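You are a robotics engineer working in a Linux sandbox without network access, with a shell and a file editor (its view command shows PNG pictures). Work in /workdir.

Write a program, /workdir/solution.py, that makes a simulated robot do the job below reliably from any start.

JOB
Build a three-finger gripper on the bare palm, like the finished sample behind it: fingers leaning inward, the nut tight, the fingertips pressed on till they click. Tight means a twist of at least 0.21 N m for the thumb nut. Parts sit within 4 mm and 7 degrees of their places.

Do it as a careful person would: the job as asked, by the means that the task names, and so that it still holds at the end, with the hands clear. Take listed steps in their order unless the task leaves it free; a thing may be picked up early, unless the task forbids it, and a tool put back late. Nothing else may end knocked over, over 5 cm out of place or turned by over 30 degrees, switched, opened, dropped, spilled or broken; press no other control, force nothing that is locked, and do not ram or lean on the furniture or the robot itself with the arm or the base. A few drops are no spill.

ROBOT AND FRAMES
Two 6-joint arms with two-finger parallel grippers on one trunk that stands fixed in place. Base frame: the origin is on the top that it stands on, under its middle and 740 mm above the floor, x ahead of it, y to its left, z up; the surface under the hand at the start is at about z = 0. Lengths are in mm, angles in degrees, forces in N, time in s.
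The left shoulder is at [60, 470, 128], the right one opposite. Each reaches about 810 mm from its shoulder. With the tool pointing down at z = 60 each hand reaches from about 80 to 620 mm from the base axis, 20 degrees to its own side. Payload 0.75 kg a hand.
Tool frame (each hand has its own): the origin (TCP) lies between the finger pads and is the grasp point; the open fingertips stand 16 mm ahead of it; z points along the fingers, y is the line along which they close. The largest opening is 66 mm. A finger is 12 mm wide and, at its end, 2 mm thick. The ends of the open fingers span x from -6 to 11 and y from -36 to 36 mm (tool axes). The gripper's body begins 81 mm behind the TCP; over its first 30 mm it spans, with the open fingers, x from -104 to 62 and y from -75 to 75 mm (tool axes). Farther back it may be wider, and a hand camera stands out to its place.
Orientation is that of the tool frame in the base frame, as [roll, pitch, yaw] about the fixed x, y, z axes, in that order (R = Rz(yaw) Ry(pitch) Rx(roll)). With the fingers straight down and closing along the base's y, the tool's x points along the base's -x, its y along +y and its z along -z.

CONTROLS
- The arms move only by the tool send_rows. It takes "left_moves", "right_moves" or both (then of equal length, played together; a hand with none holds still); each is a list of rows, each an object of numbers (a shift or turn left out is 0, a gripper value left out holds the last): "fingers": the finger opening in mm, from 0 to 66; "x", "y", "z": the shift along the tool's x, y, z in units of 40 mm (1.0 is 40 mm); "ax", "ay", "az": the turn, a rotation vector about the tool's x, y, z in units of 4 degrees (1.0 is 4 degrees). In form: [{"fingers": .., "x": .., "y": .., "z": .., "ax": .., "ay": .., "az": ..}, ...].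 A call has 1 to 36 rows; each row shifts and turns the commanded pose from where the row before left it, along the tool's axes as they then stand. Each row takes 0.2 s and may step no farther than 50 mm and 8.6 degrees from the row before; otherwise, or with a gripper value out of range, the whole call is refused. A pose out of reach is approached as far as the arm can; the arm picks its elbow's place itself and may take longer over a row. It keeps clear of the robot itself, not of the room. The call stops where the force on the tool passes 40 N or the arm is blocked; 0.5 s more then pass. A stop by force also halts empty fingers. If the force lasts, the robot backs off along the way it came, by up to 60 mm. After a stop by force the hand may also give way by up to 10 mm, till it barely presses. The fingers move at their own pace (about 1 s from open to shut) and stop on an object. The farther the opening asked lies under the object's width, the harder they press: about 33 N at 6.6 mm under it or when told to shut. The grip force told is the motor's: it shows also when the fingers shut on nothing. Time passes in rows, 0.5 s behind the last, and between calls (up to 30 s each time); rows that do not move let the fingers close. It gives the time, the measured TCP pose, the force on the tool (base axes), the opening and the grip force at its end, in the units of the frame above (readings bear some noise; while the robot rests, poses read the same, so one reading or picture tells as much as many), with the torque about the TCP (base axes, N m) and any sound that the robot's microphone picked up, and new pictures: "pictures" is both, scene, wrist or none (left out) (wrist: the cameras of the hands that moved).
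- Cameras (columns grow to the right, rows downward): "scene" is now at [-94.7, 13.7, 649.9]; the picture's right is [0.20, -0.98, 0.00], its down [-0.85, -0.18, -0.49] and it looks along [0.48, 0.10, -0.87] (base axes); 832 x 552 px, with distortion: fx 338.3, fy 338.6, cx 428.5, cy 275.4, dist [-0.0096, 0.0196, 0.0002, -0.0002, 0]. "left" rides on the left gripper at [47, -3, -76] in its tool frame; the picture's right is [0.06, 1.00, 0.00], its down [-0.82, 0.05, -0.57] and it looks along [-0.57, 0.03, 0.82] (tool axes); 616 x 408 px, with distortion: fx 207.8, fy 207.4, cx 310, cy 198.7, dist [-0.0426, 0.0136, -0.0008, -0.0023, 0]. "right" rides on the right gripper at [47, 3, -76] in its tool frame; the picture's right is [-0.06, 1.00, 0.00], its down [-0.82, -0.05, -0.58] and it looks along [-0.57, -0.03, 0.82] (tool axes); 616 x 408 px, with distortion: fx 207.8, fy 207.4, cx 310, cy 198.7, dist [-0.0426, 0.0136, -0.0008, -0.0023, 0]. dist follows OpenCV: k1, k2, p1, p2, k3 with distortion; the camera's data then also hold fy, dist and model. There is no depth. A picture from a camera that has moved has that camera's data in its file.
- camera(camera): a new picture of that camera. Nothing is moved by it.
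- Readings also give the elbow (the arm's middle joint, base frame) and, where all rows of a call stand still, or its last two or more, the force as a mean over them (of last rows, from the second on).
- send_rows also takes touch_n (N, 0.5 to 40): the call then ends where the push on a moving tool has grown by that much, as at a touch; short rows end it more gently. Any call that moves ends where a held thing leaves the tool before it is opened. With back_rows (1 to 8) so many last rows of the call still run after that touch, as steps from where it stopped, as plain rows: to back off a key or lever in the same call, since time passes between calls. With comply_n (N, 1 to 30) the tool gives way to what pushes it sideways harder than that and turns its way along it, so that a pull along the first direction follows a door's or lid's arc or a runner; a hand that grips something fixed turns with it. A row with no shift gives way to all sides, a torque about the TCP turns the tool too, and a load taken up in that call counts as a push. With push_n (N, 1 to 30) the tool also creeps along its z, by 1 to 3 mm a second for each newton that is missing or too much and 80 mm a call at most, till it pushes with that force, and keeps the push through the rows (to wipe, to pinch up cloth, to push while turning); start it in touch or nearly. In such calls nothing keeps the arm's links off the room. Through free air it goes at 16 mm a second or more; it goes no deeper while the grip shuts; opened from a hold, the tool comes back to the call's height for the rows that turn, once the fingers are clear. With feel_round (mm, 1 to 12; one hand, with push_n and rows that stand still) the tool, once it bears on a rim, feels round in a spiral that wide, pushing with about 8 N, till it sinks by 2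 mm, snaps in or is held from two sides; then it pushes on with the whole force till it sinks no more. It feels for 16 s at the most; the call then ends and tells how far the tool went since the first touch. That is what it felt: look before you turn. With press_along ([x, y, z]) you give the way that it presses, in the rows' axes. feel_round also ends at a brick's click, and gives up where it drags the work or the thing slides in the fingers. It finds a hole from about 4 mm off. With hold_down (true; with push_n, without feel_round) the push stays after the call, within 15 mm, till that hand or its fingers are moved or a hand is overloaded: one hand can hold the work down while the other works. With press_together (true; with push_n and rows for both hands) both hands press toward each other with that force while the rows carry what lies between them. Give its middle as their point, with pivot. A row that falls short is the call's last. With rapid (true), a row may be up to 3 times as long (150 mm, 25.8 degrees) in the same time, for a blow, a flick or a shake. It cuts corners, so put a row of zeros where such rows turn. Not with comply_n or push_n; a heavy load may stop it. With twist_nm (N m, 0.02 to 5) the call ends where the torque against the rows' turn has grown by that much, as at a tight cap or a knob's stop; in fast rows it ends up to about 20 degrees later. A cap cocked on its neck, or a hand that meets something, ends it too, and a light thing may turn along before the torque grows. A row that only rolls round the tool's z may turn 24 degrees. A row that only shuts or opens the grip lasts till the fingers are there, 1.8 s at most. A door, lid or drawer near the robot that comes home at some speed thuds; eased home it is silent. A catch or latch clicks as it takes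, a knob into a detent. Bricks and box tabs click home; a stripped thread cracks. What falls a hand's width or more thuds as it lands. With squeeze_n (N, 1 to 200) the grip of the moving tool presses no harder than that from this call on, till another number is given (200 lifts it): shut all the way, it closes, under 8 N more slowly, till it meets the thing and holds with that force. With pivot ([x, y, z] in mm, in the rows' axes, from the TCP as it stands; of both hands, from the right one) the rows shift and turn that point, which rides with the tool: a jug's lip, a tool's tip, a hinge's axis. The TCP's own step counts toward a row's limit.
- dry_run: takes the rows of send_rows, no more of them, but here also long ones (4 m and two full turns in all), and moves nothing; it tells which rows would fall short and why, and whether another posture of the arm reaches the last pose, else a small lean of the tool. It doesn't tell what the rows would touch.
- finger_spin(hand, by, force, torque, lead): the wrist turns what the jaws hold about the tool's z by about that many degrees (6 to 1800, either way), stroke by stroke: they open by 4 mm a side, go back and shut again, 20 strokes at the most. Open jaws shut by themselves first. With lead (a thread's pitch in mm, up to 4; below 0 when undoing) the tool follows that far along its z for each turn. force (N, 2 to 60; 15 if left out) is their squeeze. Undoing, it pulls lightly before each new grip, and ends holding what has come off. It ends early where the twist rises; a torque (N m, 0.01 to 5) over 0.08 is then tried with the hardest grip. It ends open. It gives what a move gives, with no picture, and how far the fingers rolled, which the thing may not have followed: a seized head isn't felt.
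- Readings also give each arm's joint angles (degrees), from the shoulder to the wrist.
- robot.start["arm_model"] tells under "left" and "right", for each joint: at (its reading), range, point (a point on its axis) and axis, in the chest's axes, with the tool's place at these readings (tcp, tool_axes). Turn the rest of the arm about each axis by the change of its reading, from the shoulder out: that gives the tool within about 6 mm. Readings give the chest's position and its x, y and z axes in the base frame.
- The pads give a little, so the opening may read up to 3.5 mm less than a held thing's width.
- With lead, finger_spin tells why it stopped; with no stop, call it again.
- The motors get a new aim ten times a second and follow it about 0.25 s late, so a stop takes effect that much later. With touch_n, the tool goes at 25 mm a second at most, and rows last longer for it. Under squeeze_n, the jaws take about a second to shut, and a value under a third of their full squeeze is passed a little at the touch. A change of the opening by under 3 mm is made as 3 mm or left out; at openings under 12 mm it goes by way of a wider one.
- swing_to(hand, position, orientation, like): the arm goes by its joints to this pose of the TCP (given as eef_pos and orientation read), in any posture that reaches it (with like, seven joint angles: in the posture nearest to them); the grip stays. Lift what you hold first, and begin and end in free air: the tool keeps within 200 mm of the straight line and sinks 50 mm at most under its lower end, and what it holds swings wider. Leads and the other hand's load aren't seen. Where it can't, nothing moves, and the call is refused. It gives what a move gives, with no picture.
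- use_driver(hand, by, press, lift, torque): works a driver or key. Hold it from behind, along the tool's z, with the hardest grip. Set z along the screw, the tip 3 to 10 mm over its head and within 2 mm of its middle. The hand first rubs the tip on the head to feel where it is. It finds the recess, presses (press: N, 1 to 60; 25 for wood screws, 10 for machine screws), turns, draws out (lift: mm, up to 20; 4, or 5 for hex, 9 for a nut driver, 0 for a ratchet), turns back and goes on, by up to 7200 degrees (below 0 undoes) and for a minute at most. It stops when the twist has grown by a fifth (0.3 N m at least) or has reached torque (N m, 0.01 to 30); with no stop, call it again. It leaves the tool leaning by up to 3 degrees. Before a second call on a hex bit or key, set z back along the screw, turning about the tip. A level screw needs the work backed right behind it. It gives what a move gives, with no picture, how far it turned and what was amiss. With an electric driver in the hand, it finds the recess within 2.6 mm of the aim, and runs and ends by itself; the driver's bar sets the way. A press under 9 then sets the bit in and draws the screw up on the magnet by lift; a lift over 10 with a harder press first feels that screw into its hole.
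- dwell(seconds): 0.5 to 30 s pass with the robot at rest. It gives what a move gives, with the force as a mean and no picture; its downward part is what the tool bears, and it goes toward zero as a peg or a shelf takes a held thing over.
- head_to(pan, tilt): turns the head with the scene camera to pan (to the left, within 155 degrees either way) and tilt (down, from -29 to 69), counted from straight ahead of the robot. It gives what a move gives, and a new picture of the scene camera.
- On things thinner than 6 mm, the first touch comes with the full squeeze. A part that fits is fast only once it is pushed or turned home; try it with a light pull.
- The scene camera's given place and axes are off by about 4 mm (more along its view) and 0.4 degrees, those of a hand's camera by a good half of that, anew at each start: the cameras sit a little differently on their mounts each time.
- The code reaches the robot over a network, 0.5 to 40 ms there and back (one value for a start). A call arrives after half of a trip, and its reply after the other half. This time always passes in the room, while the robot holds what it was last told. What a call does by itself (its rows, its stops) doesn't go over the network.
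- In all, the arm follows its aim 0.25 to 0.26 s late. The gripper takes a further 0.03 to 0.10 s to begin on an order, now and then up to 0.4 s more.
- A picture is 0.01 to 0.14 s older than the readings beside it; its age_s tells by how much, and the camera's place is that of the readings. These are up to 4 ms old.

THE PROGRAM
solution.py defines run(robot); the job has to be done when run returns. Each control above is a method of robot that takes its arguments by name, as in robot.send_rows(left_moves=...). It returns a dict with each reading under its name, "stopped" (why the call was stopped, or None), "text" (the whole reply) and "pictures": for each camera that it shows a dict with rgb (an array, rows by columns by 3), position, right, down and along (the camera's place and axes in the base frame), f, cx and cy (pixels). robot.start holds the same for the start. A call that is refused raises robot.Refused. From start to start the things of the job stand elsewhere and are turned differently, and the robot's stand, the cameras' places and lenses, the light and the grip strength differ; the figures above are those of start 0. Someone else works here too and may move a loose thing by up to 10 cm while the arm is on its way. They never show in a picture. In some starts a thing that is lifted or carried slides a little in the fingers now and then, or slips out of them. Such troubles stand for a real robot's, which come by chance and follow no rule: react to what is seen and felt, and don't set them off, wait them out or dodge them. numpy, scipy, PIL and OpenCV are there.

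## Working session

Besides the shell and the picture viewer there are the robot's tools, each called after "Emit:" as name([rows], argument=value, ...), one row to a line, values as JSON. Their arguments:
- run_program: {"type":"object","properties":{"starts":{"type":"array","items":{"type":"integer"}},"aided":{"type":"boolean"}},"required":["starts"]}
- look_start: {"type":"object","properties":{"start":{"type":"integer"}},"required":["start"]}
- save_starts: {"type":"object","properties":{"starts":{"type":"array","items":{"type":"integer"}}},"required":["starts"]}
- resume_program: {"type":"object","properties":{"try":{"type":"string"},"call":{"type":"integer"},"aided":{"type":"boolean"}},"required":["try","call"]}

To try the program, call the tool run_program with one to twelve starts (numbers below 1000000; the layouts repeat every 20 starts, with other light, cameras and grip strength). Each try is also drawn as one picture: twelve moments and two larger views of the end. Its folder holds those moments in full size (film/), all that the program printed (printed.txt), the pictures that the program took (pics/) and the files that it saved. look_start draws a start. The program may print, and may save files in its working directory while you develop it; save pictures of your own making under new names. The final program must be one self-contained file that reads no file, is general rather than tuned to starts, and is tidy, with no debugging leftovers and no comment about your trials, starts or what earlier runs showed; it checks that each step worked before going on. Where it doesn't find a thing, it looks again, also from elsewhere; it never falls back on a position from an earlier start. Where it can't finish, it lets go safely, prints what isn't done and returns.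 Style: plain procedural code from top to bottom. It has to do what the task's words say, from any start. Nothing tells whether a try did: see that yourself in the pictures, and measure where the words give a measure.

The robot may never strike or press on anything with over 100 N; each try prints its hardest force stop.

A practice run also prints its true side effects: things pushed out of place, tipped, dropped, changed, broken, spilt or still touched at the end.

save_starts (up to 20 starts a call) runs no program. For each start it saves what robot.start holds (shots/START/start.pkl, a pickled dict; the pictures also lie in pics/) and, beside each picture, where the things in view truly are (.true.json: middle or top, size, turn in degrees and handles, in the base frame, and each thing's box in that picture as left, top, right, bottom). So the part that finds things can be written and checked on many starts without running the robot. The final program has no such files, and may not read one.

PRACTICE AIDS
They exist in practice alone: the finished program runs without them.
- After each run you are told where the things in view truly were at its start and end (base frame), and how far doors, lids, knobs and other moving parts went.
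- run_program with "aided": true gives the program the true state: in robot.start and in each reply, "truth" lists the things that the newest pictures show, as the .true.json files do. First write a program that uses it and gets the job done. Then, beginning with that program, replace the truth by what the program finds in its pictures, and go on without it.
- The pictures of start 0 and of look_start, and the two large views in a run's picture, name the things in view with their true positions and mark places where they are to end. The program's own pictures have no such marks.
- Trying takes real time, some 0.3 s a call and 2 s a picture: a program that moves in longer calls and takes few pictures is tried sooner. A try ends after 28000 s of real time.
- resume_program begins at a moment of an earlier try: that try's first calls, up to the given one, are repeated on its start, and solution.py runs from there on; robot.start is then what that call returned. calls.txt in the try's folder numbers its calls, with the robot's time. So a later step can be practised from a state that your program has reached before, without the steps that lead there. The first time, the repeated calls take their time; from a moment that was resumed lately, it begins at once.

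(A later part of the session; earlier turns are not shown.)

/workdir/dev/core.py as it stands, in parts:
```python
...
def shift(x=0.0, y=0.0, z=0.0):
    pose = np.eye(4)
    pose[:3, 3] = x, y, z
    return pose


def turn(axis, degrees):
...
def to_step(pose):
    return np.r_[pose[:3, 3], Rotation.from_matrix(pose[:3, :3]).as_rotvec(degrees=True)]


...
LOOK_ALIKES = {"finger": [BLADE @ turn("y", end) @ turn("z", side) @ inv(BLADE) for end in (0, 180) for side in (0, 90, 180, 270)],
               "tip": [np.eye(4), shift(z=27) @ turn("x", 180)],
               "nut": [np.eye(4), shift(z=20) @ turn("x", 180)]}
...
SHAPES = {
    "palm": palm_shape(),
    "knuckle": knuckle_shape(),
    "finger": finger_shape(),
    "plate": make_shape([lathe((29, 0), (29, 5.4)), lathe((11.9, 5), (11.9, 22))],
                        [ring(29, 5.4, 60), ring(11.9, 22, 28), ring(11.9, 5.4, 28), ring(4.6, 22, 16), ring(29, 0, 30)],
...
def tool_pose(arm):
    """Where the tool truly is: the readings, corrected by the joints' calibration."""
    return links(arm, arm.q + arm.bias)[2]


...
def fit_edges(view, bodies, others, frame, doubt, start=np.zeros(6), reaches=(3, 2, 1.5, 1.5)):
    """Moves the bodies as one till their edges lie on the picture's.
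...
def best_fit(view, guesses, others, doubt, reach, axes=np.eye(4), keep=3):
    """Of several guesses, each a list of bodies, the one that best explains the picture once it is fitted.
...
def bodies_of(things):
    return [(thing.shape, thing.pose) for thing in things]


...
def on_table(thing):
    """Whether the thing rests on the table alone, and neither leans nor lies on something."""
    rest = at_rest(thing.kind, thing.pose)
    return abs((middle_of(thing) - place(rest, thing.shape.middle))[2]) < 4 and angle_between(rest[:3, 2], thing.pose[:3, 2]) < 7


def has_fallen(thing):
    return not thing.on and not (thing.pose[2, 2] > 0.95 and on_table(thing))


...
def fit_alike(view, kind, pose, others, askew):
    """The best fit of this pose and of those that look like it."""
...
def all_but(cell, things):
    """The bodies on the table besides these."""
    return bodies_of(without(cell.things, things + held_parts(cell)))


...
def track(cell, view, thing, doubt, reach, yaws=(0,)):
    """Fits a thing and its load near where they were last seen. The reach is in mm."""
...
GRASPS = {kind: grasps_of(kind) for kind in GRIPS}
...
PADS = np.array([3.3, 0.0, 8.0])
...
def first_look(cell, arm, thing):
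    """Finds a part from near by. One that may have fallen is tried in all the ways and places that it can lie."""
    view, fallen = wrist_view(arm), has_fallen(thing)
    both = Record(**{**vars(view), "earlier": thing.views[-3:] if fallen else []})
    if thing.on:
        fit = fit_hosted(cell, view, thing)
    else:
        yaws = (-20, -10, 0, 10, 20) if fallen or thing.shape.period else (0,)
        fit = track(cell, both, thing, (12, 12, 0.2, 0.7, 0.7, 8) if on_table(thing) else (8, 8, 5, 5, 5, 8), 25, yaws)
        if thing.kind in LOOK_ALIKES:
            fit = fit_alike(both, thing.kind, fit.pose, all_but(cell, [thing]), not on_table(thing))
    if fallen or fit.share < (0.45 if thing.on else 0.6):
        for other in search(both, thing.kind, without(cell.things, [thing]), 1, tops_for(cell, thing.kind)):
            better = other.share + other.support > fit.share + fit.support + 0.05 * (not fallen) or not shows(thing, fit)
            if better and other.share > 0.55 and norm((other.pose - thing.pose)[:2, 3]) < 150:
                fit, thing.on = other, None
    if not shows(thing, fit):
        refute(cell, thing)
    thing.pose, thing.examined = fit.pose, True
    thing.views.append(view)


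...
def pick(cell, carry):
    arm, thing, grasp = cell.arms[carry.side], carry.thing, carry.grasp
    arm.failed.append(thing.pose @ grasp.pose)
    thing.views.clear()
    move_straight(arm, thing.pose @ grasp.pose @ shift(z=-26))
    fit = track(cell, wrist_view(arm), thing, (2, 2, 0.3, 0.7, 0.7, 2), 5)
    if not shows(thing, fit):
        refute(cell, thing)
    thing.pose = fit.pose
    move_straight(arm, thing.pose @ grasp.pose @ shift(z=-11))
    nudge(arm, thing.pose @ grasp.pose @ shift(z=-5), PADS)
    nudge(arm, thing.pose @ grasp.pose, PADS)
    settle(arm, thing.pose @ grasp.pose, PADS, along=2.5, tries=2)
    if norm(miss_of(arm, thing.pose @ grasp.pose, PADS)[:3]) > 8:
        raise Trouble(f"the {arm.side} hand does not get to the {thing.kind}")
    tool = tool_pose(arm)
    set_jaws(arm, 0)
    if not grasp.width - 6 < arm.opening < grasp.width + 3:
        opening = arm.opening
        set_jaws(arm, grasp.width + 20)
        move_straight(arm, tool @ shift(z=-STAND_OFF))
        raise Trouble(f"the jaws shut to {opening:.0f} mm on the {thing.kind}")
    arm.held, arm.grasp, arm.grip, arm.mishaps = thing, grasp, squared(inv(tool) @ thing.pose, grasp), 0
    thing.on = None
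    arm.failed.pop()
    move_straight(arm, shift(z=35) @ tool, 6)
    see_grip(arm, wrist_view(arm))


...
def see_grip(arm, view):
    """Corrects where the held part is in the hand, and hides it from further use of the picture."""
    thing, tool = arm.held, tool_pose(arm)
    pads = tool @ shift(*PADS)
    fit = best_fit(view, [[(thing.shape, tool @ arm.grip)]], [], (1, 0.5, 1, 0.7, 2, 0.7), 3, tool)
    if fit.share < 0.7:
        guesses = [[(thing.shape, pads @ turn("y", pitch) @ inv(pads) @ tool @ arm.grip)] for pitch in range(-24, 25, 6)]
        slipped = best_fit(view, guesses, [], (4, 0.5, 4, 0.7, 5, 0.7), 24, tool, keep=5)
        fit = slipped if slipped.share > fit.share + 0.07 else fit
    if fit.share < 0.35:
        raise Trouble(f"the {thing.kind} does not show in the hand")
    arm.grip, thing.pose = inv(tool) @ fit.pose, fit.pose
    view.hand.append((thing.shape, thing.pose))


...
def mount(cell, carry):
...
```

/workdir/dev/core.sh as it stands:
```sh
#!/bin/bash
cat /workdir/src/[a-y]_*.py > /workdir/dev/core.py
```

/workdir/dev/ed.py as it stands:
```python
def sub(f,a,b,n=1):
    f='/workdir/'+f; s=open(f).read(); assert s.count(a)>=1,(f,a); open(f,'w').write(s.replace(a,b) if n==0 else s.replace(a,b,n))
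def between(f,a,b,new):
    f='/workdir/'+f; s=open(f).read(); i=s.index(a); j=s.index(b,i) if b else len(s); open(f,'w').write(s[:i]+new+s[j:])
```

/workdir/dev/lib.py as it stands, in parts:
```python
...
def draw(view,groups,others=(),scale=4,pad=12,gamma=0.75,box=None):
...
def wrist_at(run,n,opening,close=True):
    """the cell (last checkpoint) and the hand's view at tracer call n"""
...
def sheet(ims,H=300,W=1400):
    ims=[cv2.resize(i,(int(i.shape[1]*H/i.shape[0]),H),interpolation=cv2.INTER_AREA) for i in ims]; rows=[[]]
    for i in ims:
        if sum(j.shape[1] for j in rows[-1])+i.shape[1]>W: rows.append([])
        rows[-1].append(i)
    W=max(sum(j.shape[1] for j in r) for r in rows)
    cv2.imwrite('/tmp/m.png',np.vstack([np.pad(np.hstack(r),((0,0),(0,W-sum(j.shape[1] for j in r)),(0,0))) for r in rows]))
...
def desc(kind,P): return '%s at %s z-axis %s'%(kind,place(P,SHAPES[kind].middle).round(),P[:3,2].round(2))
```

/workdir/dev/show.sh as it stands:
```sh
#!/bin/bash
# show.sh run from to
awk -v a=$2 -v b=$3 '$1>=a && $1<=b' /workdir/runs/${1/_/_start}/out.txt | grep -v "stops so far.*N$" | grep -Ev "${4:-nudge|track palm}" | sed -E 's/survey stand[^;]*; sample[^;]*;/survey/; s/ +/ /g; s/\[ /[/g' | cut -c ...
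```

Emit:
run_program(starts=[160,161,162,163,164,165,166,167,168,169])

```text
start 160: the program ran to its end; ended at 739 s after 510 calls; force stops 0; side effects: none; picture: runs/024_start160/film.png
truly, at the start (base frame, mm): gripper palm middle [280.0, -63.0, 48.0], turned -68.0 degrees; clamp plate middle [207.0, 264.0, 11.0], turned 74.0 degrees; knuckle middle [124.0, 85.0, 19.0], turned -113.0 degrees; gripper finger middle [452.0, -229.0, 55.0], turned -67.0 degrees; knuckle middle [424.0, -93.0, 19.0], turned -142.0 degrees; gripper finger middle [474.0, -280.0, 55.0], turned -67.0 degrees; knuckle middle [437.0, 77.0, 19.0], turned -81.0 degrees; gripper finger middle [496.0, -330.0, 55.0], turned -67.0 degrees; thumb nut middle [348.0, 185.0, 8.0], turned -125.0 degrees; rubber fingertip middle [330.0, -201.0, 14.0], turned -76.0 degrees; rubber fingertip middle [319.0, -298.0, 14.0], turned 113.0 degrees; rubber fingertip middle [190.0, -228.0, 14.0], turned -124.0 degrees; finger holder middle [475.0, -283.0, 12.0], turned -67.0 degrees
truly, at the end (base frame, mm): gripper palm middle [279.0, -64.0, 48.0], turned -68.0 degrees; clamp plate middle [279.0, -65.0, 69.0], turned 127.0 degrees; knuckle middle [247.0, -40.0, 65.0], turned 142.0 degrees; gripper finger middle [274.0, -109.0, 115.0], turned -98.0 degrees; knuckle middle [274.0, -104.0, 65.0], turned -98.0 degrees; gripper finger middle [243.0, -37.0, 115.0], turned 142.0 degrees; knuckle middle [317.0, -49.0, 65.0], turned 23.0 degrees; gripper finger middle [321.0, -47.0, 115.0], turned 22.0 degrees; thumb nut middle [279.0, -64.0, 87.0], turned -163.0 degrees; rubber fingertip middle [250.0, -43.0, 168.0], turned -53.0 degrees; rubber fingertip middle [313.0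, -51.0, 168.0], turned 105.0 degrees; rubber fingertip middle [275.0, -101.0, 168.0], turned -101.0 degrees; finger holder middle [474.0, -284.0, 12.0], turned -67.0 degrees; safety goggles middle [640.0, -590.0, 37.0], turned -77.0 degrees; calculator middle [640.0, 490.0, 10.0], turned -91.0 degrees
The gripper is built.

start 161: the program ran to its end; ended at 759 s after 538 calls; force stops 0; side effects: none; picture: runs/024_start161/film.png
truly, at the start (base frame, mm): gripper palm middle [241.0, -92.0, 48.0], turned 120.0 degrees; clamp plate middle [455.0, -58.0, 11.0], turned -71.0 degrees; knuckle middle [344.0, 163.0, 19.0], turned -106.0 degrees; gripper finger middle [334.0, -241.0, 55.0], turned -69.0 degrees; knuckle middle [433.0, 30.0, 19.0], turned 96.0 degrees; gripper finger middle [354.0, -293.0, 55.0], turned -69.0 degrees; knuckle middle [91.0, 102.0, 19.0], turned 15.0 degrees; gripper finger middle [373.0, -344.0, 55.0], turned -69.0 degrees; thumb nut middle [396.0, 144.0, 8.0], turned -7.0 degrees; rubber fingertip middle [176.0, -236.0, 14.0], turned -77.0 degrees; rubber fingertip middle [196.0, -346.0, 14.0], turned -103.0 degrees; rubber fingertip middle [133.0, -321.0, 14.0], turned -84.0 degrees; finger holder middle [355.0, -296.0, 12.0], turned -69.0 degrees; calculator middle [640.0, 440.0, 10.0], turned -91.0 degrees
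truly, at the end (base frame, mm): gripper palm middle [240.0, -97.0, 48.0], turned 117.0 degrees; clamp plate middle [240.0, -97.0, 69.0], turned -61.0 degrees; knuckle middle [203.0, -115.0, 65.0], turned -153.0 degrees; gripper finger middle [200.0, -117.0, 115.0], turned -153.0 degrees; knuckle middle [242.0, -57.0, 65.0], turned 87.0 degrees; gripper finger middle [277.0, -121.0, 115.0], turned -34.0 degrees; knuckle middle [273.0, -119.0, 65.0], turned -33.0 degrees; gripper finger middle [242.0, -53.0, 115.0], turned 87.0 degrees; thumb nut middle [240.0, -97.0, 87.0], turned -74.0 degrees; rubber fingertip middle [241.0, -61.0, 168.0], turned -36.0 degrees; rubber fingertip middle [270.0, -116.0, 168.0], turned -91.0 degrees; rubber fingertip middle [207.0, -113.0, 168.0], turned -44.0 degrees; finger holder middle [354.0, -296.0, 12.0], turned -69.0 degrees; safety goggles middle [640.0, -640.0, 37.0], turned -77.0 degrees
The gripper is built.

start 162: the program ran to its end; ended at 770 s after 539 calls; force stops 0; side effects: none; picture: runs/024_start162/film.png
truly, at the start (base frame, mm): gripper palm middle [269.0, -64.0, 48.0], turned -94.0 degrees; clamp plate middle [436.0, 101.0, 11.0], turned 141.0 degrees; knuckle middle [429.0, 182.0, 19.0], turned -47.0 degrees; gripper finger middle [489.0, -68.0, 55.0], turned -87.0 degrees; knuckle middle [388.0, 9.0, 19.0], turned -123.0 degrees; gripper finger middle [492.0, -123.0, 55.0], turned -87.0 degrees; knuckle middle [268.0, 321.0, 19.0], turned -96.0 degrees; gripper finger middle [495.0, -178.0, 55.0], turned -87.0 degrees; thumb nut middle [329.0, 127.0, 8.0], turned -44.0 degrees; rubber fingertip middle [134.0, -132.0, 14.0], turned 37.0 degrees; rubber fingertip middle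 [201.0, -240.0, 14.0], turned 15.0 degrees; rubber fingertip middle [137.0, -274.0, 14.0], turned -90.0 degrees; finger holder middle [492.0, -127.0, 12.0], turned -87.0 degrees
truly, at the end (base frame, mm): gripper palm middle [268.0, -67.0, 48.0], turned -95.0 degrees; clamp plate middle [268.0, -66.0, 69.0], turned 121.0 degrees; knuckle middle [308.0, -71.0, 65.0], turned -5.0 degrees; gripper finger middle [312.0, -72.0, 115.0], turned -4.0 degrees; knuckle middle [245.0, -99.0, 65.0], turned -126.0 degrees; gripper finger middle [249.0, -26.0, 115.0], turned 114.0 degrees; knuckle middle [251.0, -30.0, 65.0], turned 115.0 degrees; gripper finger middle [242.0, -103.0, 115.0], turned -126.0 degrees; thumb nut middle [268.0, -67.0, 87.0], turned -82.0 degrees; rubber fingertip middle [247.0, -96.0, 168.0], turned 16.0 degrees; rubber fingertip middle [304.0, -71.0, 168.0], turned 24.0 degrees; rubber fingertip middle [253.0, -34.0, 168.0], turned -111.0 degrees; safety goggles middle [640.0, -540.0, 37.0], turned -77.0 degrees
The gripper is built.

start 163: the program ran to its end; ended at 686 s after 481 calls; force stops 0; side effects: none; picture: runs/024_start163/film.png
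truly, at the start (base frame, mm): gripper palm middle [278.0, -44.0, 48.0], turned 151.0 degrees; clamp plate middle [305.0, 119.0, 11.0], turned -151.0 degrees; knuckle middle [432.0, 97.0, 19.0], turned 28.0 degrees; gripper finger middle [390.0, -191.0, 55.0], turned -76.0 degrees; knuckle middle [444.0, 19.0, 19.0], turned 25.0 degrees; gripper finger middle [403.0, -245.0, 55.0], turned -76.0 degrees; knuckle middle [341.0, 335.0, 19.0], turned -72.0 degrees; gripper finger middle [416.0, -298.0, 55.0], turned -76.0 degrees; thumb nut middle [213.0, 122.0, 8.0], turned 84.0 degrees; rubber fingertip middle [142.0, -103.0, 14.0], turned -67.0 degrees; rubber fingertip middle [274.0, -207.0, 14.0], turned -107.0 degrees; rubber fingertip middle [104.0, -301.0, 14.0], turned -65.0 degrees; finger holder middle [404.0, -248.0, 12.0], turned -76.0 degrees
truly, at the end (base frame, mm): gripper palm middle [276.0, -46.0, 48.0], turned 150.0 degrees; clamp plate middle [277.0, -46.0, 69.0], turned -157.0 degrees; knuckle middle [256.0, -11.0, 65.0], turned 120.0 degrees; gripper finger middle [253.0, -85.0, 115.0], turned -120.0 degrees; knuckle middle [316.0, -47.0, 65.0], turned 0.0 degrees; gripper finger middle [320.0, -47.0, 115.0], turned 0.0 degrees; knuckle middle [256.0, -81.0, 65.0], turned -120.0 degrees; gripper finger middle [254.0, -7.0, 115.0], turned 119.0 degrees; thumb nut middle [276.0, -46.0, 87.0], turned 41.0 degrees; rubber fingertip middle [257.0, -78.0, 168.0], turned -83.0 degrees; rubber fingertip middle [312.0, -47.0, 168.0], turned -80.0 degrees; rubber fingertip middle [258.0, -15.0, 168.0], turned -95.0 degrees; safety goggles middle [590.0, -540.0, 37.0], turned -77.0 degrees; finger holder middle [401.0, -249.0, 12.0], turned -77.0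 degrees; calculator middle [590.0, 540.0, 10.0], turned -91.0 degrees
The gripper is built.

start 164: the program ran to its end; ended at 729 s after 489 calls; force stops 0; side effects: none; picture: runs/024_start164/film.png
truly, at the start (base frame, mm): gripper palm middle [162.0, -58.0, 48.0], turned -171.0 degrees; clamp plate middle [387.0, -45.0, 11.0], turned 26.0 degrees; knuckle middle [298.0, -136.0, 19.0], turned -172.0 degrees; gripper finger middle [363.0, -229.0, 55.0], turned -112.0 degrees; knuckle middle [118.0, 220.0, 19.0], turned 83.0 degrees; gripper finger middle [342.0, -280.0, 55.0], turned -112.0 degrees; knuckle middle [357.0, 229.0, 19.0], turned -2.0 degrees; gripper finger middle [321.0, -331.0, 55.0], turned -112.0 degrees; thumb nut middle [264.0, 116.0, 8.0], turned -85.0 degrees; rubber fingertip middle [32.0, -103.0, 14.0], turned -10.0 degrees; rubber fingertip middle [100.0, -181.0, 14.0], turned -1.0 degrees; rubber fingertip middle [90.0, -241.0, 14.0], turned -127.0 degrees; finger holder middle [341.0, -283.0, 12.0], turned -112.0 degrees
truly, at the end (base frame, mm): gripper palm middle [162.0, -60.0, 48.0], turned -174.0 degrees; clamp plate middle [162.0, -61.0, 69.0], turned 50.0 degrees; knuckle middle [125.0, -44.0, 65.0], turned 156.0 degrees; gripper finger middle [168.0, -105.0, 115.0], turned -84.0 degrees; knuckle middle [167.0, -100.0, 65.0], turned -84.0 degrees; gripper finger middle [121.0, -42.0, 115.0], turned 156.0 degrees; knuckle middle [195.0, -37.0, 65.0], turned 36.0 degrees; gripper finger middle [198.0, -34.0, 115.0], turned 36.0 degrees; thumb nut middle [162.0, -60.0, 87.0], turned -138.0 degrees; rubber fingertip middle [191.0, -40.0, 168.0], turned 53.0 degrees; rubber fingertip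 middle [129.0, -45.0, 168.0], turned 5.0 degrees; rubber fingertip middle [167.0, -97.0, 168.0], turned -105.0 degrees; finger holder middle [339.0, -285.0, 12.0], turned -113.0 degrees; safety goggles middle [540.0, -590.0, 37.0], turned -77.0 degrees; calculator middle [540.0, 490.0, 10.0], turned -91.0 degrees
The gripper is built.

start 165: the program ran to its end; ended at 733 s after 515 calls; force stops 0; side effects: none; picture: runs/024_start165/film.png
truly, at the start (base frame, mm): gripper palm middle [349.0, -89.0, 48.0], turned -71.0 degrees; clamp plate middle [391.0, 120.0, 11.0], turned 6.0 degrees; knuckle middle [432.0, 230.0, 19.0], turned -119.0 degrees; gripper finger middle [378.0, -247.0, 55.0], turned -88.0 degrees; knuckle middle [245.0, 48.0, 19.0], turned 120.0 degrees; gripper finger middle [381.0, -302.0, 55.0], turned -88.0 degrees; knuckle middle [496.0, 236.0, 19.0], turned 135.0 degrees; gripper finger middle [383.0, -357.0, 55.0], turned -88.0 degrees; thumb nut middle [465.0, 160.0, 8.0], turned -75.0 degrees; rubber fingertip middle [156.0, -156.0, 14.0], turned -112.0 degrees; rubber fingertip middle [147.0, -215.0, 14.0], turned 132.0 degrees; rubber fingertip middle [154.0, -301.0, 14.0], turned -78.0 degrees; finger holder middle [381.0, -305.0, 12.0], turned -88.0 degrees
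truly, at the end (base frame, mm): gripper palm middle [348.0, -90.0, 48.0], turned -72.0 degrees; clamp plate middle [348.0, -90.0, 69.0], turned -48.0 degrees; knuckle middle [340.0, -130.0, 65.0], turned -102.0 degrees; gripper finger middle [338.0, -135.0, 115.0], turned -102.0 degrees; knuckle middle [318.0, -64.0, 65.0], turned 138.0 degrees; gripper finger middle [314.0, -61.0, 115.0], turned 138.0 degrees; knuckle middle [386.0, -78.0, 65.0], turned 18.0 degrees; gripper finger middle [390.0, -77.0, 115.0], turned 18.0 degrees; thumb nut middle [348.0, -90.0, 87.0], turned -179.0 degrees; rubber fingertip middle [340.0, -126.0, 168.0], turned -108.0 degrees; rubber fingertip middle [320.0, -66.0, 168.0], turned 122.0 degrees; rubber fingertip middle [382.0, -79.0, 168.0], turned 152.0 degrees; finger holder middle [378.0, -306.0, 12.0], turned -87.0 degrees; safety goggles middle [640.0, -590.0, 37.0], turned -77.0 degrees; calculator middle [640.0, 490.0, 10.0], turned -91.0 degrees
The gripper is built.

start 166: the program ran to its end; ended at 1093 s after 701 calls; force stops 0; side effects: none; picture: runs/024_start166/film.png
truly, at the start (base frame, mm): gripper palm middle [166.0, -17.0, 48.0], turned -69.0 degrees; clamp plate middle [-103.0, 290.0, 11.0], turned 152.0 degrees; knuckle middle [38.0, -176.0, 19.0], turned -122.0 degrees; gripper finger middle [318.0, -156.0, 9.0], turned 70.0 degrees; knuckle middle [323.0, -38.0, 19.0], turned -147.0 degrees; gripper finger middle [285.0, -258.0, 55.0], turned -118.0 degrees; knuckle middle [315.0, 277.0, 19.0], turned -138.0 degrees; gripper finger middle [260.0, -307.0, 55.0], turned -118.0 degrees; thumb nut middle [81.0, 227.0, 8.0], turned -161.0 degrees; rubber fingertip middle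 [31.0, -104.0, 14.0], turned -125.0 degrees; rubber fingertip middle [105.0, -136.0, 14.0], turned 121.0 degrees; rubber fingertip middle [76.0, -255.0, 14.0], turned -35.0 degrees; finger holder middle [284.0, -261.0, 12.0], turned -118.0 degrees
truly, at the end (base frame, mm): gripper palm middle [165.0, -21.0, 48.0], turned -72.0 degrees; clamp plate middle [164.0, -22.0, 69.0], turned -148.0 degrees; knuckle middle [135.0, 5.0, 65.0], turned 138.0 degrees; gripper finger middle [131.0, 8.0, 115.0], turned 138.0 degrees; knuckle middle [157.0, -61.0, 65.0], turned -102.0 degrees; gripper finger middle [156.0, -66.0, 115.0], turned -102.0 degrees; knuckle middle [203.0, -8.0, 65.0], turned 18.0 degrees; gripper finger middle [207.0, -7.0, 115.0], turned 20.0 degrees; thumb nut middle [165.0, -21.0, 87.0], turned -179.0 degrees; rubber fingertip middle [199.0, -10.0, 168.0], turned 13.0 degrees; rubber fingertip middle [137.0, 2.0, 168.0], turned 93.0 degrees; rubber fingertip middle [157.0, -58.0, 168.0], turned -46.0 degrees; safety goggles middle [490.0, -540.0, 37.0], turned -77.0 degrees; finger holder middle [283.0, -261.0, 12.0], turned -118.0 degrees; calculator middle [490.0, 540.0, 10.0], turned -91.0 degrees
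Trouble: the finger does not sit in its seat
Trouble: the finger had to be pushed clear
The gripper is built.

start 167: the program ran to its end; ended at 798 s after 537 calls; force stops 0; side effects: none; picture: runs/024_start167/film.png
truly, at the start (base frame, mm): gripper palm middle [159.0, 70.0, 48.0], turned -92.0 degrees; clamp plate middle [258.0, -69.0, 11.0], turned 177.0 degrees; knuckle middle [155.0, 206.0, 19.0], turned -42.0 degrees; gripper finger middle [280.0, -178.0, 55.0], turned -73.0 degrees; knuckle middle [86.0, -64.0, 19.0], turned -140.0 degrees; gripper finger middle [296.0, -231.0, 55.0], turned -73.0 degrees; knuckle middle [20.0, 108.0, 19.0], turned -56.0 degrees; gripper finger middle [312.0, -283.0, 55.0], turned -73.0 degrees; thumb nut middle [311.0, 275.0, 8.0], turned -27.0 degrees; rubber fingertip middle [96.0, -172.0, 14.0], turned -90.0 degrees; rubber fingertip middle [194.0, -201.0, 14.0], turned 102.0 degrees; rubber fingertip middle [175.0, -284.0, 14.0], turned -106.0 degrees; finger holder middle [297.0, -234.0, 12.0], turned -73.0 degrees; safety goggles middle [490.0, -540.0, 37.0], turned -77.0 degrees
truly, at the end (base frame, mm): gripper palm middle [154.0, 73.0, 48.0], turned -98.0 degrees; clamp plate middle [153.0, 73.0, 69.0], turned 173.0 degrees; knuckle middle [129.0, 41.0, 65.0], turned -128.0 degrees; gripper finger middle [198.0, 67.0, 115.0], turned -7.0 degrees; knuckle middle [138.0, 110.0, 65.0], turned 113.0 degrees; gripper finger middle [137.0, 114.0, 115.0], turned 113.0 degrees; knuckle middle [194.0, 68.0, 65.0], turned -8.0 degrees; gripper finger middle [127.0, 37.0, 115.0], turned -127.0 degrees; thumb nut middle [154.0, 73.0, 87.0], turned -84.0 degrees; rubber fingertip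 middle [132.0, 44.0, 168.0], turned 173.0 degrees; rubber fingertip middle [190.0, 68.0, 168.0], turned 64.0 degrees; rubber fingertip middle [140.0, 107.0, 168.0], turned 126.0 degrees; safety goggles middle [490.0, -540.0, 37.0], turned -77.0 degrees; calculator middle [490.0, 540.0, 10.0], turned -91.0 degrees; finger holder middle [295.0, -236.0, 12.0], turned -73.0 degrees
Trouble: the left arm has no clear way
The gripper is built.

start 168: the program ran to its end; ended at 800 s after 556 calls; force stops 0; side effects: none; picture: runs/024_start168/film.png
truly, at the start (base frame, mm): gripper palm middle [260.0, 52.0, 48.0], turned 80.0 degrees; clamp plate middle [298.0, 186.0, 11.0], turned -4.0 degrees; knuckle middle [193.0, 181.0, 19.0], turned 75.0 degrees; gripper finger middle [422.0, -73.0, 55.0], turned -87.0 degrees; knuckle middle [237.0, -83.0, 19.0], turned -100.0 degrees; gripper finger middle [424.0, -128.0, 55.0], turned -87.0 degrees; knuckle middle [215.0, 330.0, 19.0], turned -88.0 degrees; gripper finger middle [427.0, -182.0, 55.0], turned -87.0 degrees; thumb nut middle [281.0, 322.0, 8.0], turned -98.0 degrees; rubber fingertip middle [269.0, -161.0, 14.0], turned -110.0 degrees; rubber fingertip middle [322.0, -198.0, 14.0], turned -56.0 degrees; rubber fingertip middle [112.0, -166.0, 14.0], turned -81.0 degrees; finger holder middle [424.0, -131.0, 12.0], turned -87.0 degrees
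truly, at the end (base frame, mm): gripper palm middle [257.0, 53.0, 48.0], turned 76.0 degrees; clamp plate middle [257.0, 54.0, 69.0], turned -3.0 degrees; knuckle middle [285.0, 82.0, 65.0], turned 46.0 degrees; gripper finger middle [214.0, 64.0, 115.0], turned 167.0 degrees; knuckle middle [218.0, 63.0, 65.0], turned 166.0 degrees; gripper finger middle [269.0, 11.0, 115.0], turned -74.0 degrees; knuckle middle [268.0, 15.0, 65.0], turned -74.0 degrees; gripper finger middle [288.0, 85.0, 115.0], turned 46.0 degrees; thumb nut middle [257.0, 53.0, 87.0], turned -160.0 degrees; rubber fingertip middle [222.0, 62.0, 168.0], turned -47.0 degrees; rubber fingertip middle [267.0, 19.0, 168.0], turned 1.0 degrees; rubber fingertip middle [282.0, 79.0, 168.0], turned -49.0 degrees; safety goggles middle [590.0, -540.0, 37.0], turned -77.0 degrees; calculator middle [590.0, 540.0, 10.0], turned -91.0 degrees
Trouble: the right arm has no clear way
The gripper is built.

start 169: the program ran to its end; ended at 713 s after 502 calls; force stops 0; side effects: none; picture: runs/024_start169/film.png
truly, at the start (base frame, mm): gripper palm middle [262.0, -126.0, 48.0], turned -122.0 degrees; clamp plate middle [154.0, 42.0, 11.0], turned 28.0 degrees; knuckle middle [281.0, 72.0, 19.0], turned -24.0 degrees; gripper finger middle [303.0, -279.0, 55.0], turned -78.0 degrees; knuckle middle [134.0, 166.0, 19.0], turned -142.0 degrees; gripper finger middle [315.0, -333.0, 55.0], turned -78.0 degrees; knuckle middle [341.0, 223.0, 19.0], turned -121.0 degrees; gripper finger middle [326.0, -387.0, 55.0], turned -78.0 degrees; thumb nut middle [323.0, 165.0, 8.0], turned -8.0 degrees; rubber fingertip middle [119.0, -144.0, 14.0], turned 158.0 degrees; rubber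 fingertip middle [220.0, -324.0, 14.0], turned -76.0 degrees; rubber fingertip middle [137.0, -284.0, 14.0], turned -85.0 degrees; finger holder middle [315.0, -336.0, 12.0], turned -78.0 degrees; safety goggles middle [590.0, -640.0, 37.0], turned -77.0 degrees
truly, at the end (base frame, mm): gripper palm middle [262.0, -127.0, 48.0], turned -123.0 degrees; clamp plate middle [263.0, -128.0, 69.0], turned 10.0 degrees; knuckle middle [297.0, -149.0, 65.0], turned -33.0 degrees; gripper finger middle [223.0, -148.0, 115.0], turned -155.0 degrees; knuckle middle [227.0, -146.0, 65.0], turned -154.0 degrees; gripper finger middle [301.0, -151.0, 115.0], turned -32.0 degrees; knuckle middle [264.0, -87.0, 65.0], turned 88.0 degrees; gripper finger middle [265.0, -83.0, 115.0], turned 88.0 degrees; thumb nut middle [262.0, -127.0, 87.0], turned 4.0 degrees; rubber fingertip middle [264.0, -91.0, 168.0], turned 171.0 degrees; rubber fingertip middle [293.0, -147.0, 168.0], turned -64.0 degrees; rubber fingertip middle [230.0, -144.0, 168.0], turned -130.0 degrees; finger holder middle [316.0, -336.0, 12.0], turned -78.0 degrees; safety goggles middle [590.0, -640.0, 37.0], turned -77.0 degrees; calculator middle [590.0, 440.0, 10.0], turned -91.0 degrees
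The gripper is built.
```

```bash
cd /workdir; export OMP_NUM_THREADS=1 OPENBLAS_NUM_THREADS=1; for s in 166 167 168; do python3 dev/sum.py runs/024_start$s | cut -c1-260; done; for s in 160 161 162 163 164 165 166 167 168 169; do echo -n "$s: "; grep -c "line_up" runs/024_start$s/out.txt | tr '\n' ' '; python3 dev/sum.py runs/024_start$s | grep -o "~[0-9. ~s]*T h[0-9.-]*" | tail -1 | cut -c1-150; done
```

```text
== runs/024_start166
; 29 knuckle r p0  | OK; 56 knuckle r p0  | 12/1.6(14N) 12/1.6(13N) -0/0.9(16N) OK; 85 knuckle l p0  | OK; 116 plate l p0  | 2/0.9(15N) OK; 146 nut l p0  | OK h7.97 s s s h4.81 s s s h3.85 s s s h1.34 s s s h0.86 s ~0.15 ~0.19 ~0.23 ~0.29 ~0.33 ~0.26 ~0.25 ~0.
; 419 finger r p90 RELAY 92>90  [437 examine]; 440 finger r p45 90>0  | !!469 check_seated : the finger does not sit in its seat [475 examine] !!478 plan : nothing [478 shove] !!484 shove : the finger had to be pushed clear [489 examine]
; 492 finger r p-105 RELAY 105>105  [513 examine]; 518 finger r p-60 105>0  | OK; 549 finger r p0  | OK; 576 finger r p0  | OK; 604 tip r p0  | 2/1.6(13N) snap -1/1.1(14N) OK
; 629 tip r p0  | snap OK; 659 tip r p0  | snap OK [690 inspect]
701 END real 936s clock 1093.0
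== runs/024_start167
; 27 knuckle l p0  | OK; 53 knuckle l p0  !!54 travel : the left arm has no clear way; 59 knuckle l p0  | 1(20N) OK; 88 knuckle r p15  | OK; 118 plate l p15  | 0/0.9(20N) OK
; 149 nut l p0  | OK h8.2 s s s h5.42 s s s h4.58 s s s h2.12 s ~0.26 ~0.19 ~0.13 ~0.30 s ~0.28 ~0.40 T h1.03; 330 finger r p0  | OK; 357 finger r p-15  | OK
; 384 finger l p0  | OK; 412 finger r p0  | OK; 441 tip r p15  | snap -1(12N) <right hand out of reach, approached as far as the arm can: row 1 (row > OK
; 472 tip r p15  | snap 1/2.3(13N) OK; 499 tip r p30  | 7/1.1(12N) snap OK [524 inspect]
537 END real 742s clock 797.8
== runs/024_start168
; 29 knuckle l p0  | 12/0.8(14N) OK; 60 knuckle l p0  | 1(14N) OK; 87 knuckle r p15  !!91 approach : replan; 91 knuckle l p0  | OK; 117 plate l p0  | OK
; 146 nut l p0  | OK h8.37 s s s h5.51 s s s h3.5 h3.38 s s s h0.94 ~0.34 ~0.24 ~0.17 s h0.99 ~0.25 ~0.33 T h1.22; 332 finger r p15  | OK; 362 finger r p-15  | OK
; 392 finger l p0  !!392 travel : the right arm has no clear way; 399 finger l p0  | OK; 425 finger r p15  | OK; 455 tip r p15  | snap OK; 487 tip r p15  | snap OK
; 516 tip l p30  | snap 0/0.8(12N) <left hand out of reach, approached as far as the arm can: row 1 (row 1> OK [544 inspect]
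556 END real 744s clock 800.2
160: 12 ~0.18 ~0.22 ~0.35 ~0.33 T h0.49
161: 12 ~0.29 T h0.96
162: 11 ~0.28 ~0.27 T h0.74
163: 12 ~0.28 ~0.25 ~0.23 ~0.14 ~0.23 ~0.28 ~0.35 T h1.25
164: 11 ~0.15 ~0.22 ~0.32 ~0.40 T h1.3
165: 11 ~0.15 s ~0.30 ~0.36 ~0.35 T h1.11
166: 12 ~0.22 ~0.20 ~0.14 s ~0.31 T h0.42
167: 12 ~0.26 ~0.19 ~0.13 ~0.30 s ~0.28 ~0.40 T h1.03
168: 12 ~0.25 ~0.33 T h1.22
169: 11 ~0.16 ~0.15 ~0.35 s ~0.34 ~0.31 T h0.87
```

View /workdir/runs/024_start166/film.png

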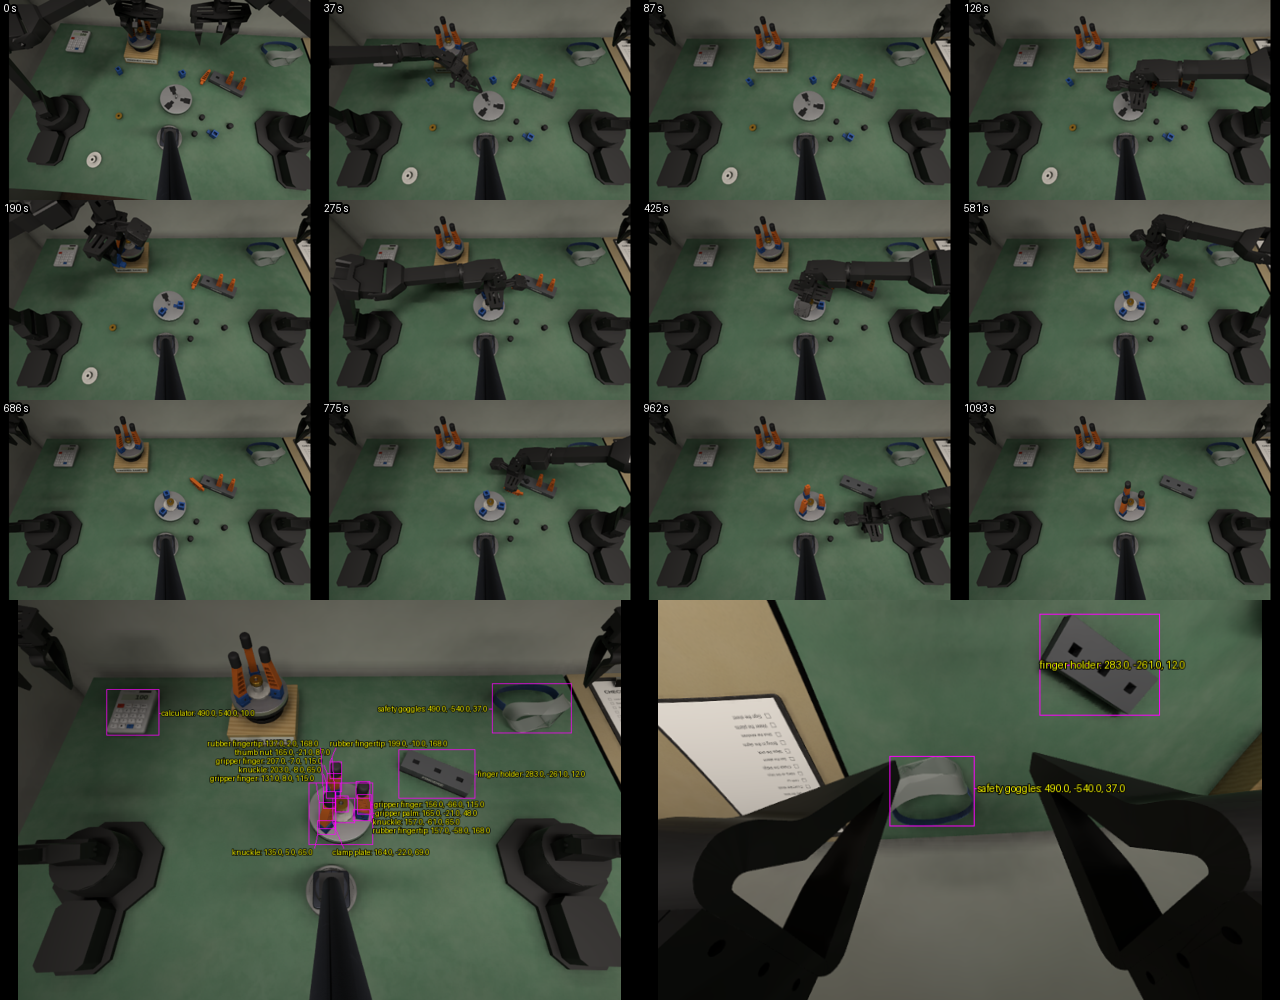

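```bash
cd /workdir; export OMP_NUM_THREADS=1 OPENBLAS_NUM_THREADS=1; dev/show.sh 024_166 412 520 "nudge|track palm|back_off|line_up|survey" 150 | head -70; H=230 python3 dev/pic.py 024_166:f440:first 024_166:f44[1-9]:first 024_166:f45:grip 024_166:f46 024_166:469
```

```text
413 STROKE 0 TIGHT
414 roll 136 twist 0.031 q6 -0.45 open 41.7 F [-0.3 0.7 -0.5] off [-2.24 0.21 18.16]
416 nut height 0.42 palm [160.54 -21.4 ] 17.8 None
416 examine
419 track finger share 0.84 amt 116 cover 0.85 [-0.92 -1.89 0.37 0.23 0.23 -1.2 ]
419 first finger share 0.97 [313. -157. 12.] tilt 92
419 plan finger right pitch 90 w 24.4 cost 28.08 from [268.47 -136.36 13.7 ] to [307.72 17.02 9. ] RELAY tilt 92>90 3.2s real 563s
422 track finger share 0.94 amt 117 cover 0.79 [0.08 -0.14 -0.81 -0.55 -0.68 -0.25]
422 first finger share 0.95 [313. -157. 11.] tilt 91
422 pick
424 track finger share 0.91 amt 102 cover 0.76 [0.08 -0.35 -0. -0.11 -0.03 0.2 ]
430 grip share 0.80 amt 84 change [0.65 -0.32 0.72] vs plan [0.14 -0.4 -1.95 -0.26 0.94 -0.07] open 23.9
430 put_down
432 grip share 0.84 amt 90 change [0.09 -0.04 -0.35] vs plan [0.24 -0.44 -1.99 -0.29 0.59 -0.02] open 23.9
435 let_go
437 examine
440 track finger share 0.87 amt 140 cover 0.83 [-0.49 0.72 0.36 0.49 -0.12 1.45]
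440 first finger share 0.84 [341. -17. 9.] tilt 90
440 plan finger right pitch 45 w 20.0 cost 14.17 from [307.71 19.14 9.33] to [150.02 -68.83 66.02] seat tilt 90>0 5.0s real 610s
443 track finger share 0.50 amt 85 cover 0.86 [-3.64 6.43 0.81 0.79 0.24 -0.82]
443 first finger share 0.46 [337. -11. 9.] tilt 90
443 pick
445 track finger share 0.50 amt 76 cover 0.90 [0.8 0.33 -1.11 -0.92 -1.2 -0.73]
453 grip share 0.48 amt 43 change [-0.1 -0.21 -0.42] vs plan [-0.17 0.33 2.64 -0.37 -0.27 -0.37] open 21.1
453 mount
455 grip share 0.45 amt 44 change [-0.11 0.18 -0.21] vs plan [-0.29 0.03 2.82 0.26 -0.48 -0.62] open 21.1
458 lower 29.4 at [0.49 -0.53 31.07] rot [-0.03 -0.2 0.19] F [-0.4 0.9 -0.1]
459 lower 25.1 at [1.13 0.89 26.27] rot [-0.16 -0.14 0.33] F [0.4 0.7 1.8]
460 grip share 0.55 amt 50 change [5.91 4.7 8.45] vs plan [6.04 -0.41 7.53 0.55 7.97 -0.5 ] open 21.1
461 lower 21 at [0.61 -0.86 18.54] rot [1.53 -1.32 -0.47] F [-1. -4.2 -0.5]
462 lower 17.5 at [0.68 -0.29 18.17] rot [1.74 -1.08 -0.52] F [-3.8 -3.9 -1.5]
463 lower 13.7 at [0.43 1.31 13.12] rot [1.33 -0.79 -0.37] F [0.7 0.1 0.8]
464 lower 10.2 at [0.05 1.1 10.01] rot [1.25 -0.77 -0.42] F [1.9 0.7 1.8]
465 lower 4.0 at [0.54 0.55 3.48] rot [0.77 -0.46 -0.71] F [0.4 1.9 1.1]
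466 lower -2.5 at [1.61 -0.15 -4.39] rot [0.52 -0.03 -0.51] F [3.1 1.2 5.5]
466 let_go
469 seatfit finger share 0.25 cover 0.00 [0.23 0.9 -0.21 0.57 -0.74 1.61] False
469 TROUBLE in check_seated : the finger does not sit in its seat
475 examine
478 track finger share 0.74 amt 128 cover 0.87 [-1.77 -3.96 0.48 -0.37 0.26 -1.18]
478 first finger share 0.73 [294. -161. 9.] tilt 105
478 TROUBLE in plan : nothing
478 shove
484 TROUBLE in shove : the finger had to be pushed clear
489 examine
492 track finger share 0.73 amt 125 cover 0.84 [-0.22 -3.45 0.47 -0.62 -0.2 -1.46]
492 first finger share 0.74 [258. -140. 9.] tilt 105
492 plan finger right pitch -105 w 18.0 cost 23.74 from [235.48 -182.42 18.43] to [305.9 14.1 18.14] RELAY tilt 105>105 3.1s real 705s
496 track finger share 0.83 amt 114 cover 0.88 [-2.25 1.42 0.27 0.18 0.92 -0.39]
496 first finger share 0.83 [255. -138. 9.] tilt 105
496 pick
498 track finger share 0.74 amt 86 cover 0.89 [0.38 -0.12 0.45 -0.32 -0.07 0.25]
506 grip share 0.78 amt 72 change [0.22 -1.52 -0.53] vs plan [0.6 0.04 -1.42 0.24 -1.08 -0.05] open 17.0
506 put_down
508 grip share 0.81 amt 74 change [-0.04 -0.24 -0.04] vs plan [0.57 0.03 -1.66 0.29 -1.13 0.03] open 17.0
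511 let_go
513 examine
518 track finger share 0.73 amt 133 cover 0.77 [-0.91 -0.11 0.21 0.19 -0.01 0.07]
518 first finger share 0.76 [341. -20. 9.] tilt 105
518 plan finger right pitch -60 w 18.0 cost 15.74 from [306.95 14.22 18.41] to [123.73 10.68 66.39] seat tilt 105>0 4.0s real 743s
024_166:469 516_right.png 469
```

View /tmp/m.png

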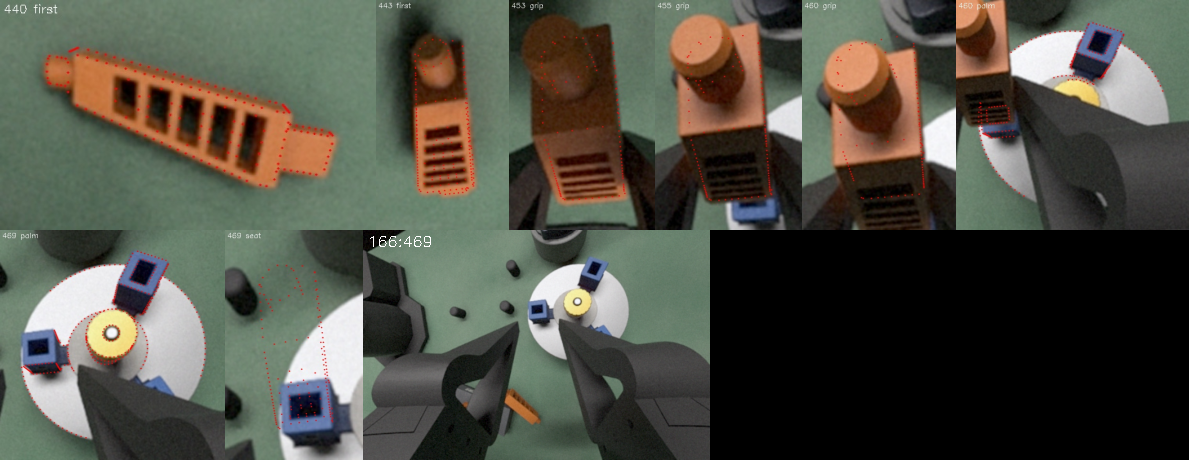

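```bash
cd /workdir; export OMP_NUM_THREADS=1 OPENBLAS_NUM_THREADS=1; cat > /tmp/e.py <<'E'
from ed import *
sub('src/i_handle.py','''        yaws = (-20, -10, 0, 10, 20) if fallen or thing.shape.period else (0,)
        fit = track(cell, both, thing, (12, 12, 0.2, 0.7, 0.7, 8) if on_table(thing) else (8, 8, 5, 5, 5, 8), 25, yaws)
        if thing.kind in LOOK_ALIKES:
            fit = fit_alike(both, thing.kind, fit.pose, all_but(cell, [thing]), not on_table(thing))
''','''        yaws = (-20, -10, 0, 10, 20) if fallen or thing.shape.period else (0,)
        free = fallen and (thing.examined or not on_table(thing))
        fit = track(cell, both, thing, (6, 6, 5, 4, 4, 8) if free else (12, 12, 0.2, 0.7, 0.7, 8), 25, yaws)
        if thing.kind in LOOK_ALIKES:
            fit = fit_alike(both, thing.kind, fit.pose, all_but(cell, [thing]), free)
''')
sub('src/i_handle.py','thing, (2, 2, 0.3, 0.7, 0.7, 2), 5)','thing, (2, 2, 2, 1.5, 1.5, 2) if has_fallen(thing) else (2, 2, 0.3, 0.7, 0.7, 2), 5)')
sub('src/i_handle.py','''        guesses = [[(thing.shape, pads @ turn("y", pitch) @ inv(pads) @ tool @ arm.grip)] for pitch in range(-24, 25, 6)]
        slipped = best_fit(view, guesses, [], (4, 0.5, 4, 0.7, 5, 0.7), 24, tool, keep=5)
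''','''        guesses = [[(thing.shape, pads @ shift(*depth * ray) @ turn("y", pitch) @ inv(pads) @ tool @ arm.grip)]
                   for pitch in range(-24, 25, 6) for depth in (0, -8, 8)]
        slipped = best_fit(view, guesses, [], (4, 0.5, 4, 0.7, 5, 0.7), 24, tool, keep=7)
''')
sub('src/i_handle.py','''    pads = tool @ shift(*PADS)
''','''    pads, ray = tool @ shift(*PADS), arm.mount[:3, 2] * [1, 0, 1]
''')
E
PYTHONPATH=dev python3 /tmp/e.py; cd dev; ./core.sh; cat > /tmp/t.py <<'E'
import sys; sys.path.insert(0,'/workdir/dev')
from lib import *
import core
R='024_166'; ims=[]
_,_,v0=wrist_at(R,440,66)
cell,arm,v=wrist_at(R,443,40); th=[t for t in cell.things if t.kind=='finger' and not t.on][0]; th.examined=True; th.views=[v0]
print(desc('finger',th.pose))
core.wrist_view=lambda a,close=True: v
first_look(cell,arm,th); f=fit_edges(v,bodies_of([th]),[],th.pose,[1e-3]*6,reaches=(1.5,)); print(desc('finger',th.pose),f.share); ims.append(draw(v,[bodies_of([th])],scale=300))
_,arm,v=wrist_at(R,445,40); f=track(cell,v,th,(2,2,2,1.5,1.5,2),5); print(desc('finger',f.pose),f.share); ims.append(draw(v,[[(th.shape,f.pose)]],scale=300))
g=[g for g in GRASPS['finger'] if g.pitch==45 and g.width==20 and g.cost==1]
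for gr in g:
  grip=inv(gr.pose)
  for n in (453,455,460):
    _,arm,v=wrist_at(R,n,21.1); arm.held=th; arm.grip=grip; t0=time.time()
    try: see_grip(arm,v)
    except Trouble as e: print(e); break
    grip=arm.grip; v.hand.pop(); f=fit_edges(v,bodies_of([th]),[],th.pose,[1e-3]*6,reaches=(1.5,)); print(n,to_step(grip@gr.pose),f.share,time.time()-t0); ims.append(draw(v,[bodies_of([th])],scale=300))
sheet(ims)
E
python3 /tmp/t.py
```

```text
finger at [341. -17.   9.] z-axis [ 0.72 -0.69 -0.  ]
finger at [341. -15.  12.] z-axis [ 0.72 -0.69 -0.  ] 0.7885121584057012
finger at [340. -15.  13.] z-axis [ 0.72 -0.69  0.  ] 0.6980957693268082
453 [ 2.01 -0.01 -0.79 -0.53  0.42 -0.76] 0.6007848628349375 0.23375844955444336
455 [ 2.43  0.09 -0.13 -0.65 -0.32 -1.07] 0.5201024062321921 0.23289036750793457
460 [ 2.37  0.06  0.09 -0.9  -0.28 -0.81] 0.5757204264648476 0.2318592071533203
the finger does not show in the hand
```

View /tmp/m.png

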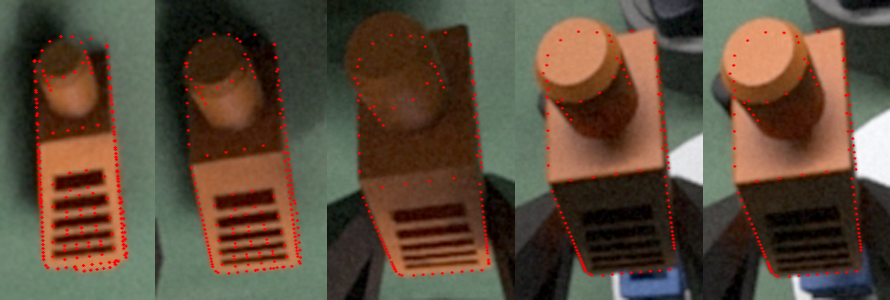

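```bash
cd /workdir/dev; export OMP_NUM_THREADS=1 OPENBLAS_NUM_THREADS=1; cat > /tmp/t.py <<'E'
import sys; sys.path.insert(0,'/workdir/dev')
from lib import *
import core
R='024_166'; ims=[]; S=SHAPES['finger']
gr=[g for g in GRASPS['finger'] if g.pitch==45 and g.width==20 and g.cost==1][0]
for n in (453,455,460):
    _,arm,v=wrist_at(R,n,21.1); tool=tool_pose(arm); res=[]
    for dz in range(-6,19,3):
        for p in (-8,-4,0,4,8):
            pose=tool@shift(*PADS)@turn('y',p)@shift(*-PADS)@inv(gr.pose)@shift(z=dz)
            f=best_fit(v,[[(S,pose)]],[],(4,0.5,4,0.7,5,0.7),24,tool); res.append((f.share,dz,p,f))
    res.sort(key=lambda r:-r[0])
    for r in res[:3]: print(n,'%.2f'%r[0],r[1:3],to_step(inv(tool)@r[3].pose@gr.pose))
    ims.append(draw(v,[[(S,res[0][3].pose)]],scale=450))
sheet(ims,H=450)
E
python3 /tmp/t.py
```

```text
453 0.67 (0, 0) [ 2.84 -0.1  -1.11 -0.37 -0.27 -0.69]
453 0.66 (0, -4) [ 3.66 -0.2  -1.42 -0.39 -1.09 -0.56]
453 0.63 (3, 0) [ 3.1  -0.09 -1.48 -0.03 -0.23 -0.79]
455 0.64 (6, 8) [ 6.19 -0.92  0.99  0.58  4.24 -0.4 ]
455 0.59 (-3, 8) [ 3.76 -0.35  5.93  0.45  3.08 -0.64]
455 0.57 (3, 8) [ 6.54 -1.03  0.99  0.31  3.74 -0.12]
460 0.66 (3, 0) [ 3.59  0.1  -1.78  0.06  0.16 -0.88]
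460 0.63 (3, 8) [ 6.14 -1.    1.29  0.47  3.97 -0.16]
460 0.59 (0, 8) [ 5.59 -0.83  2.94  0.39  3.27 -0.28]
```

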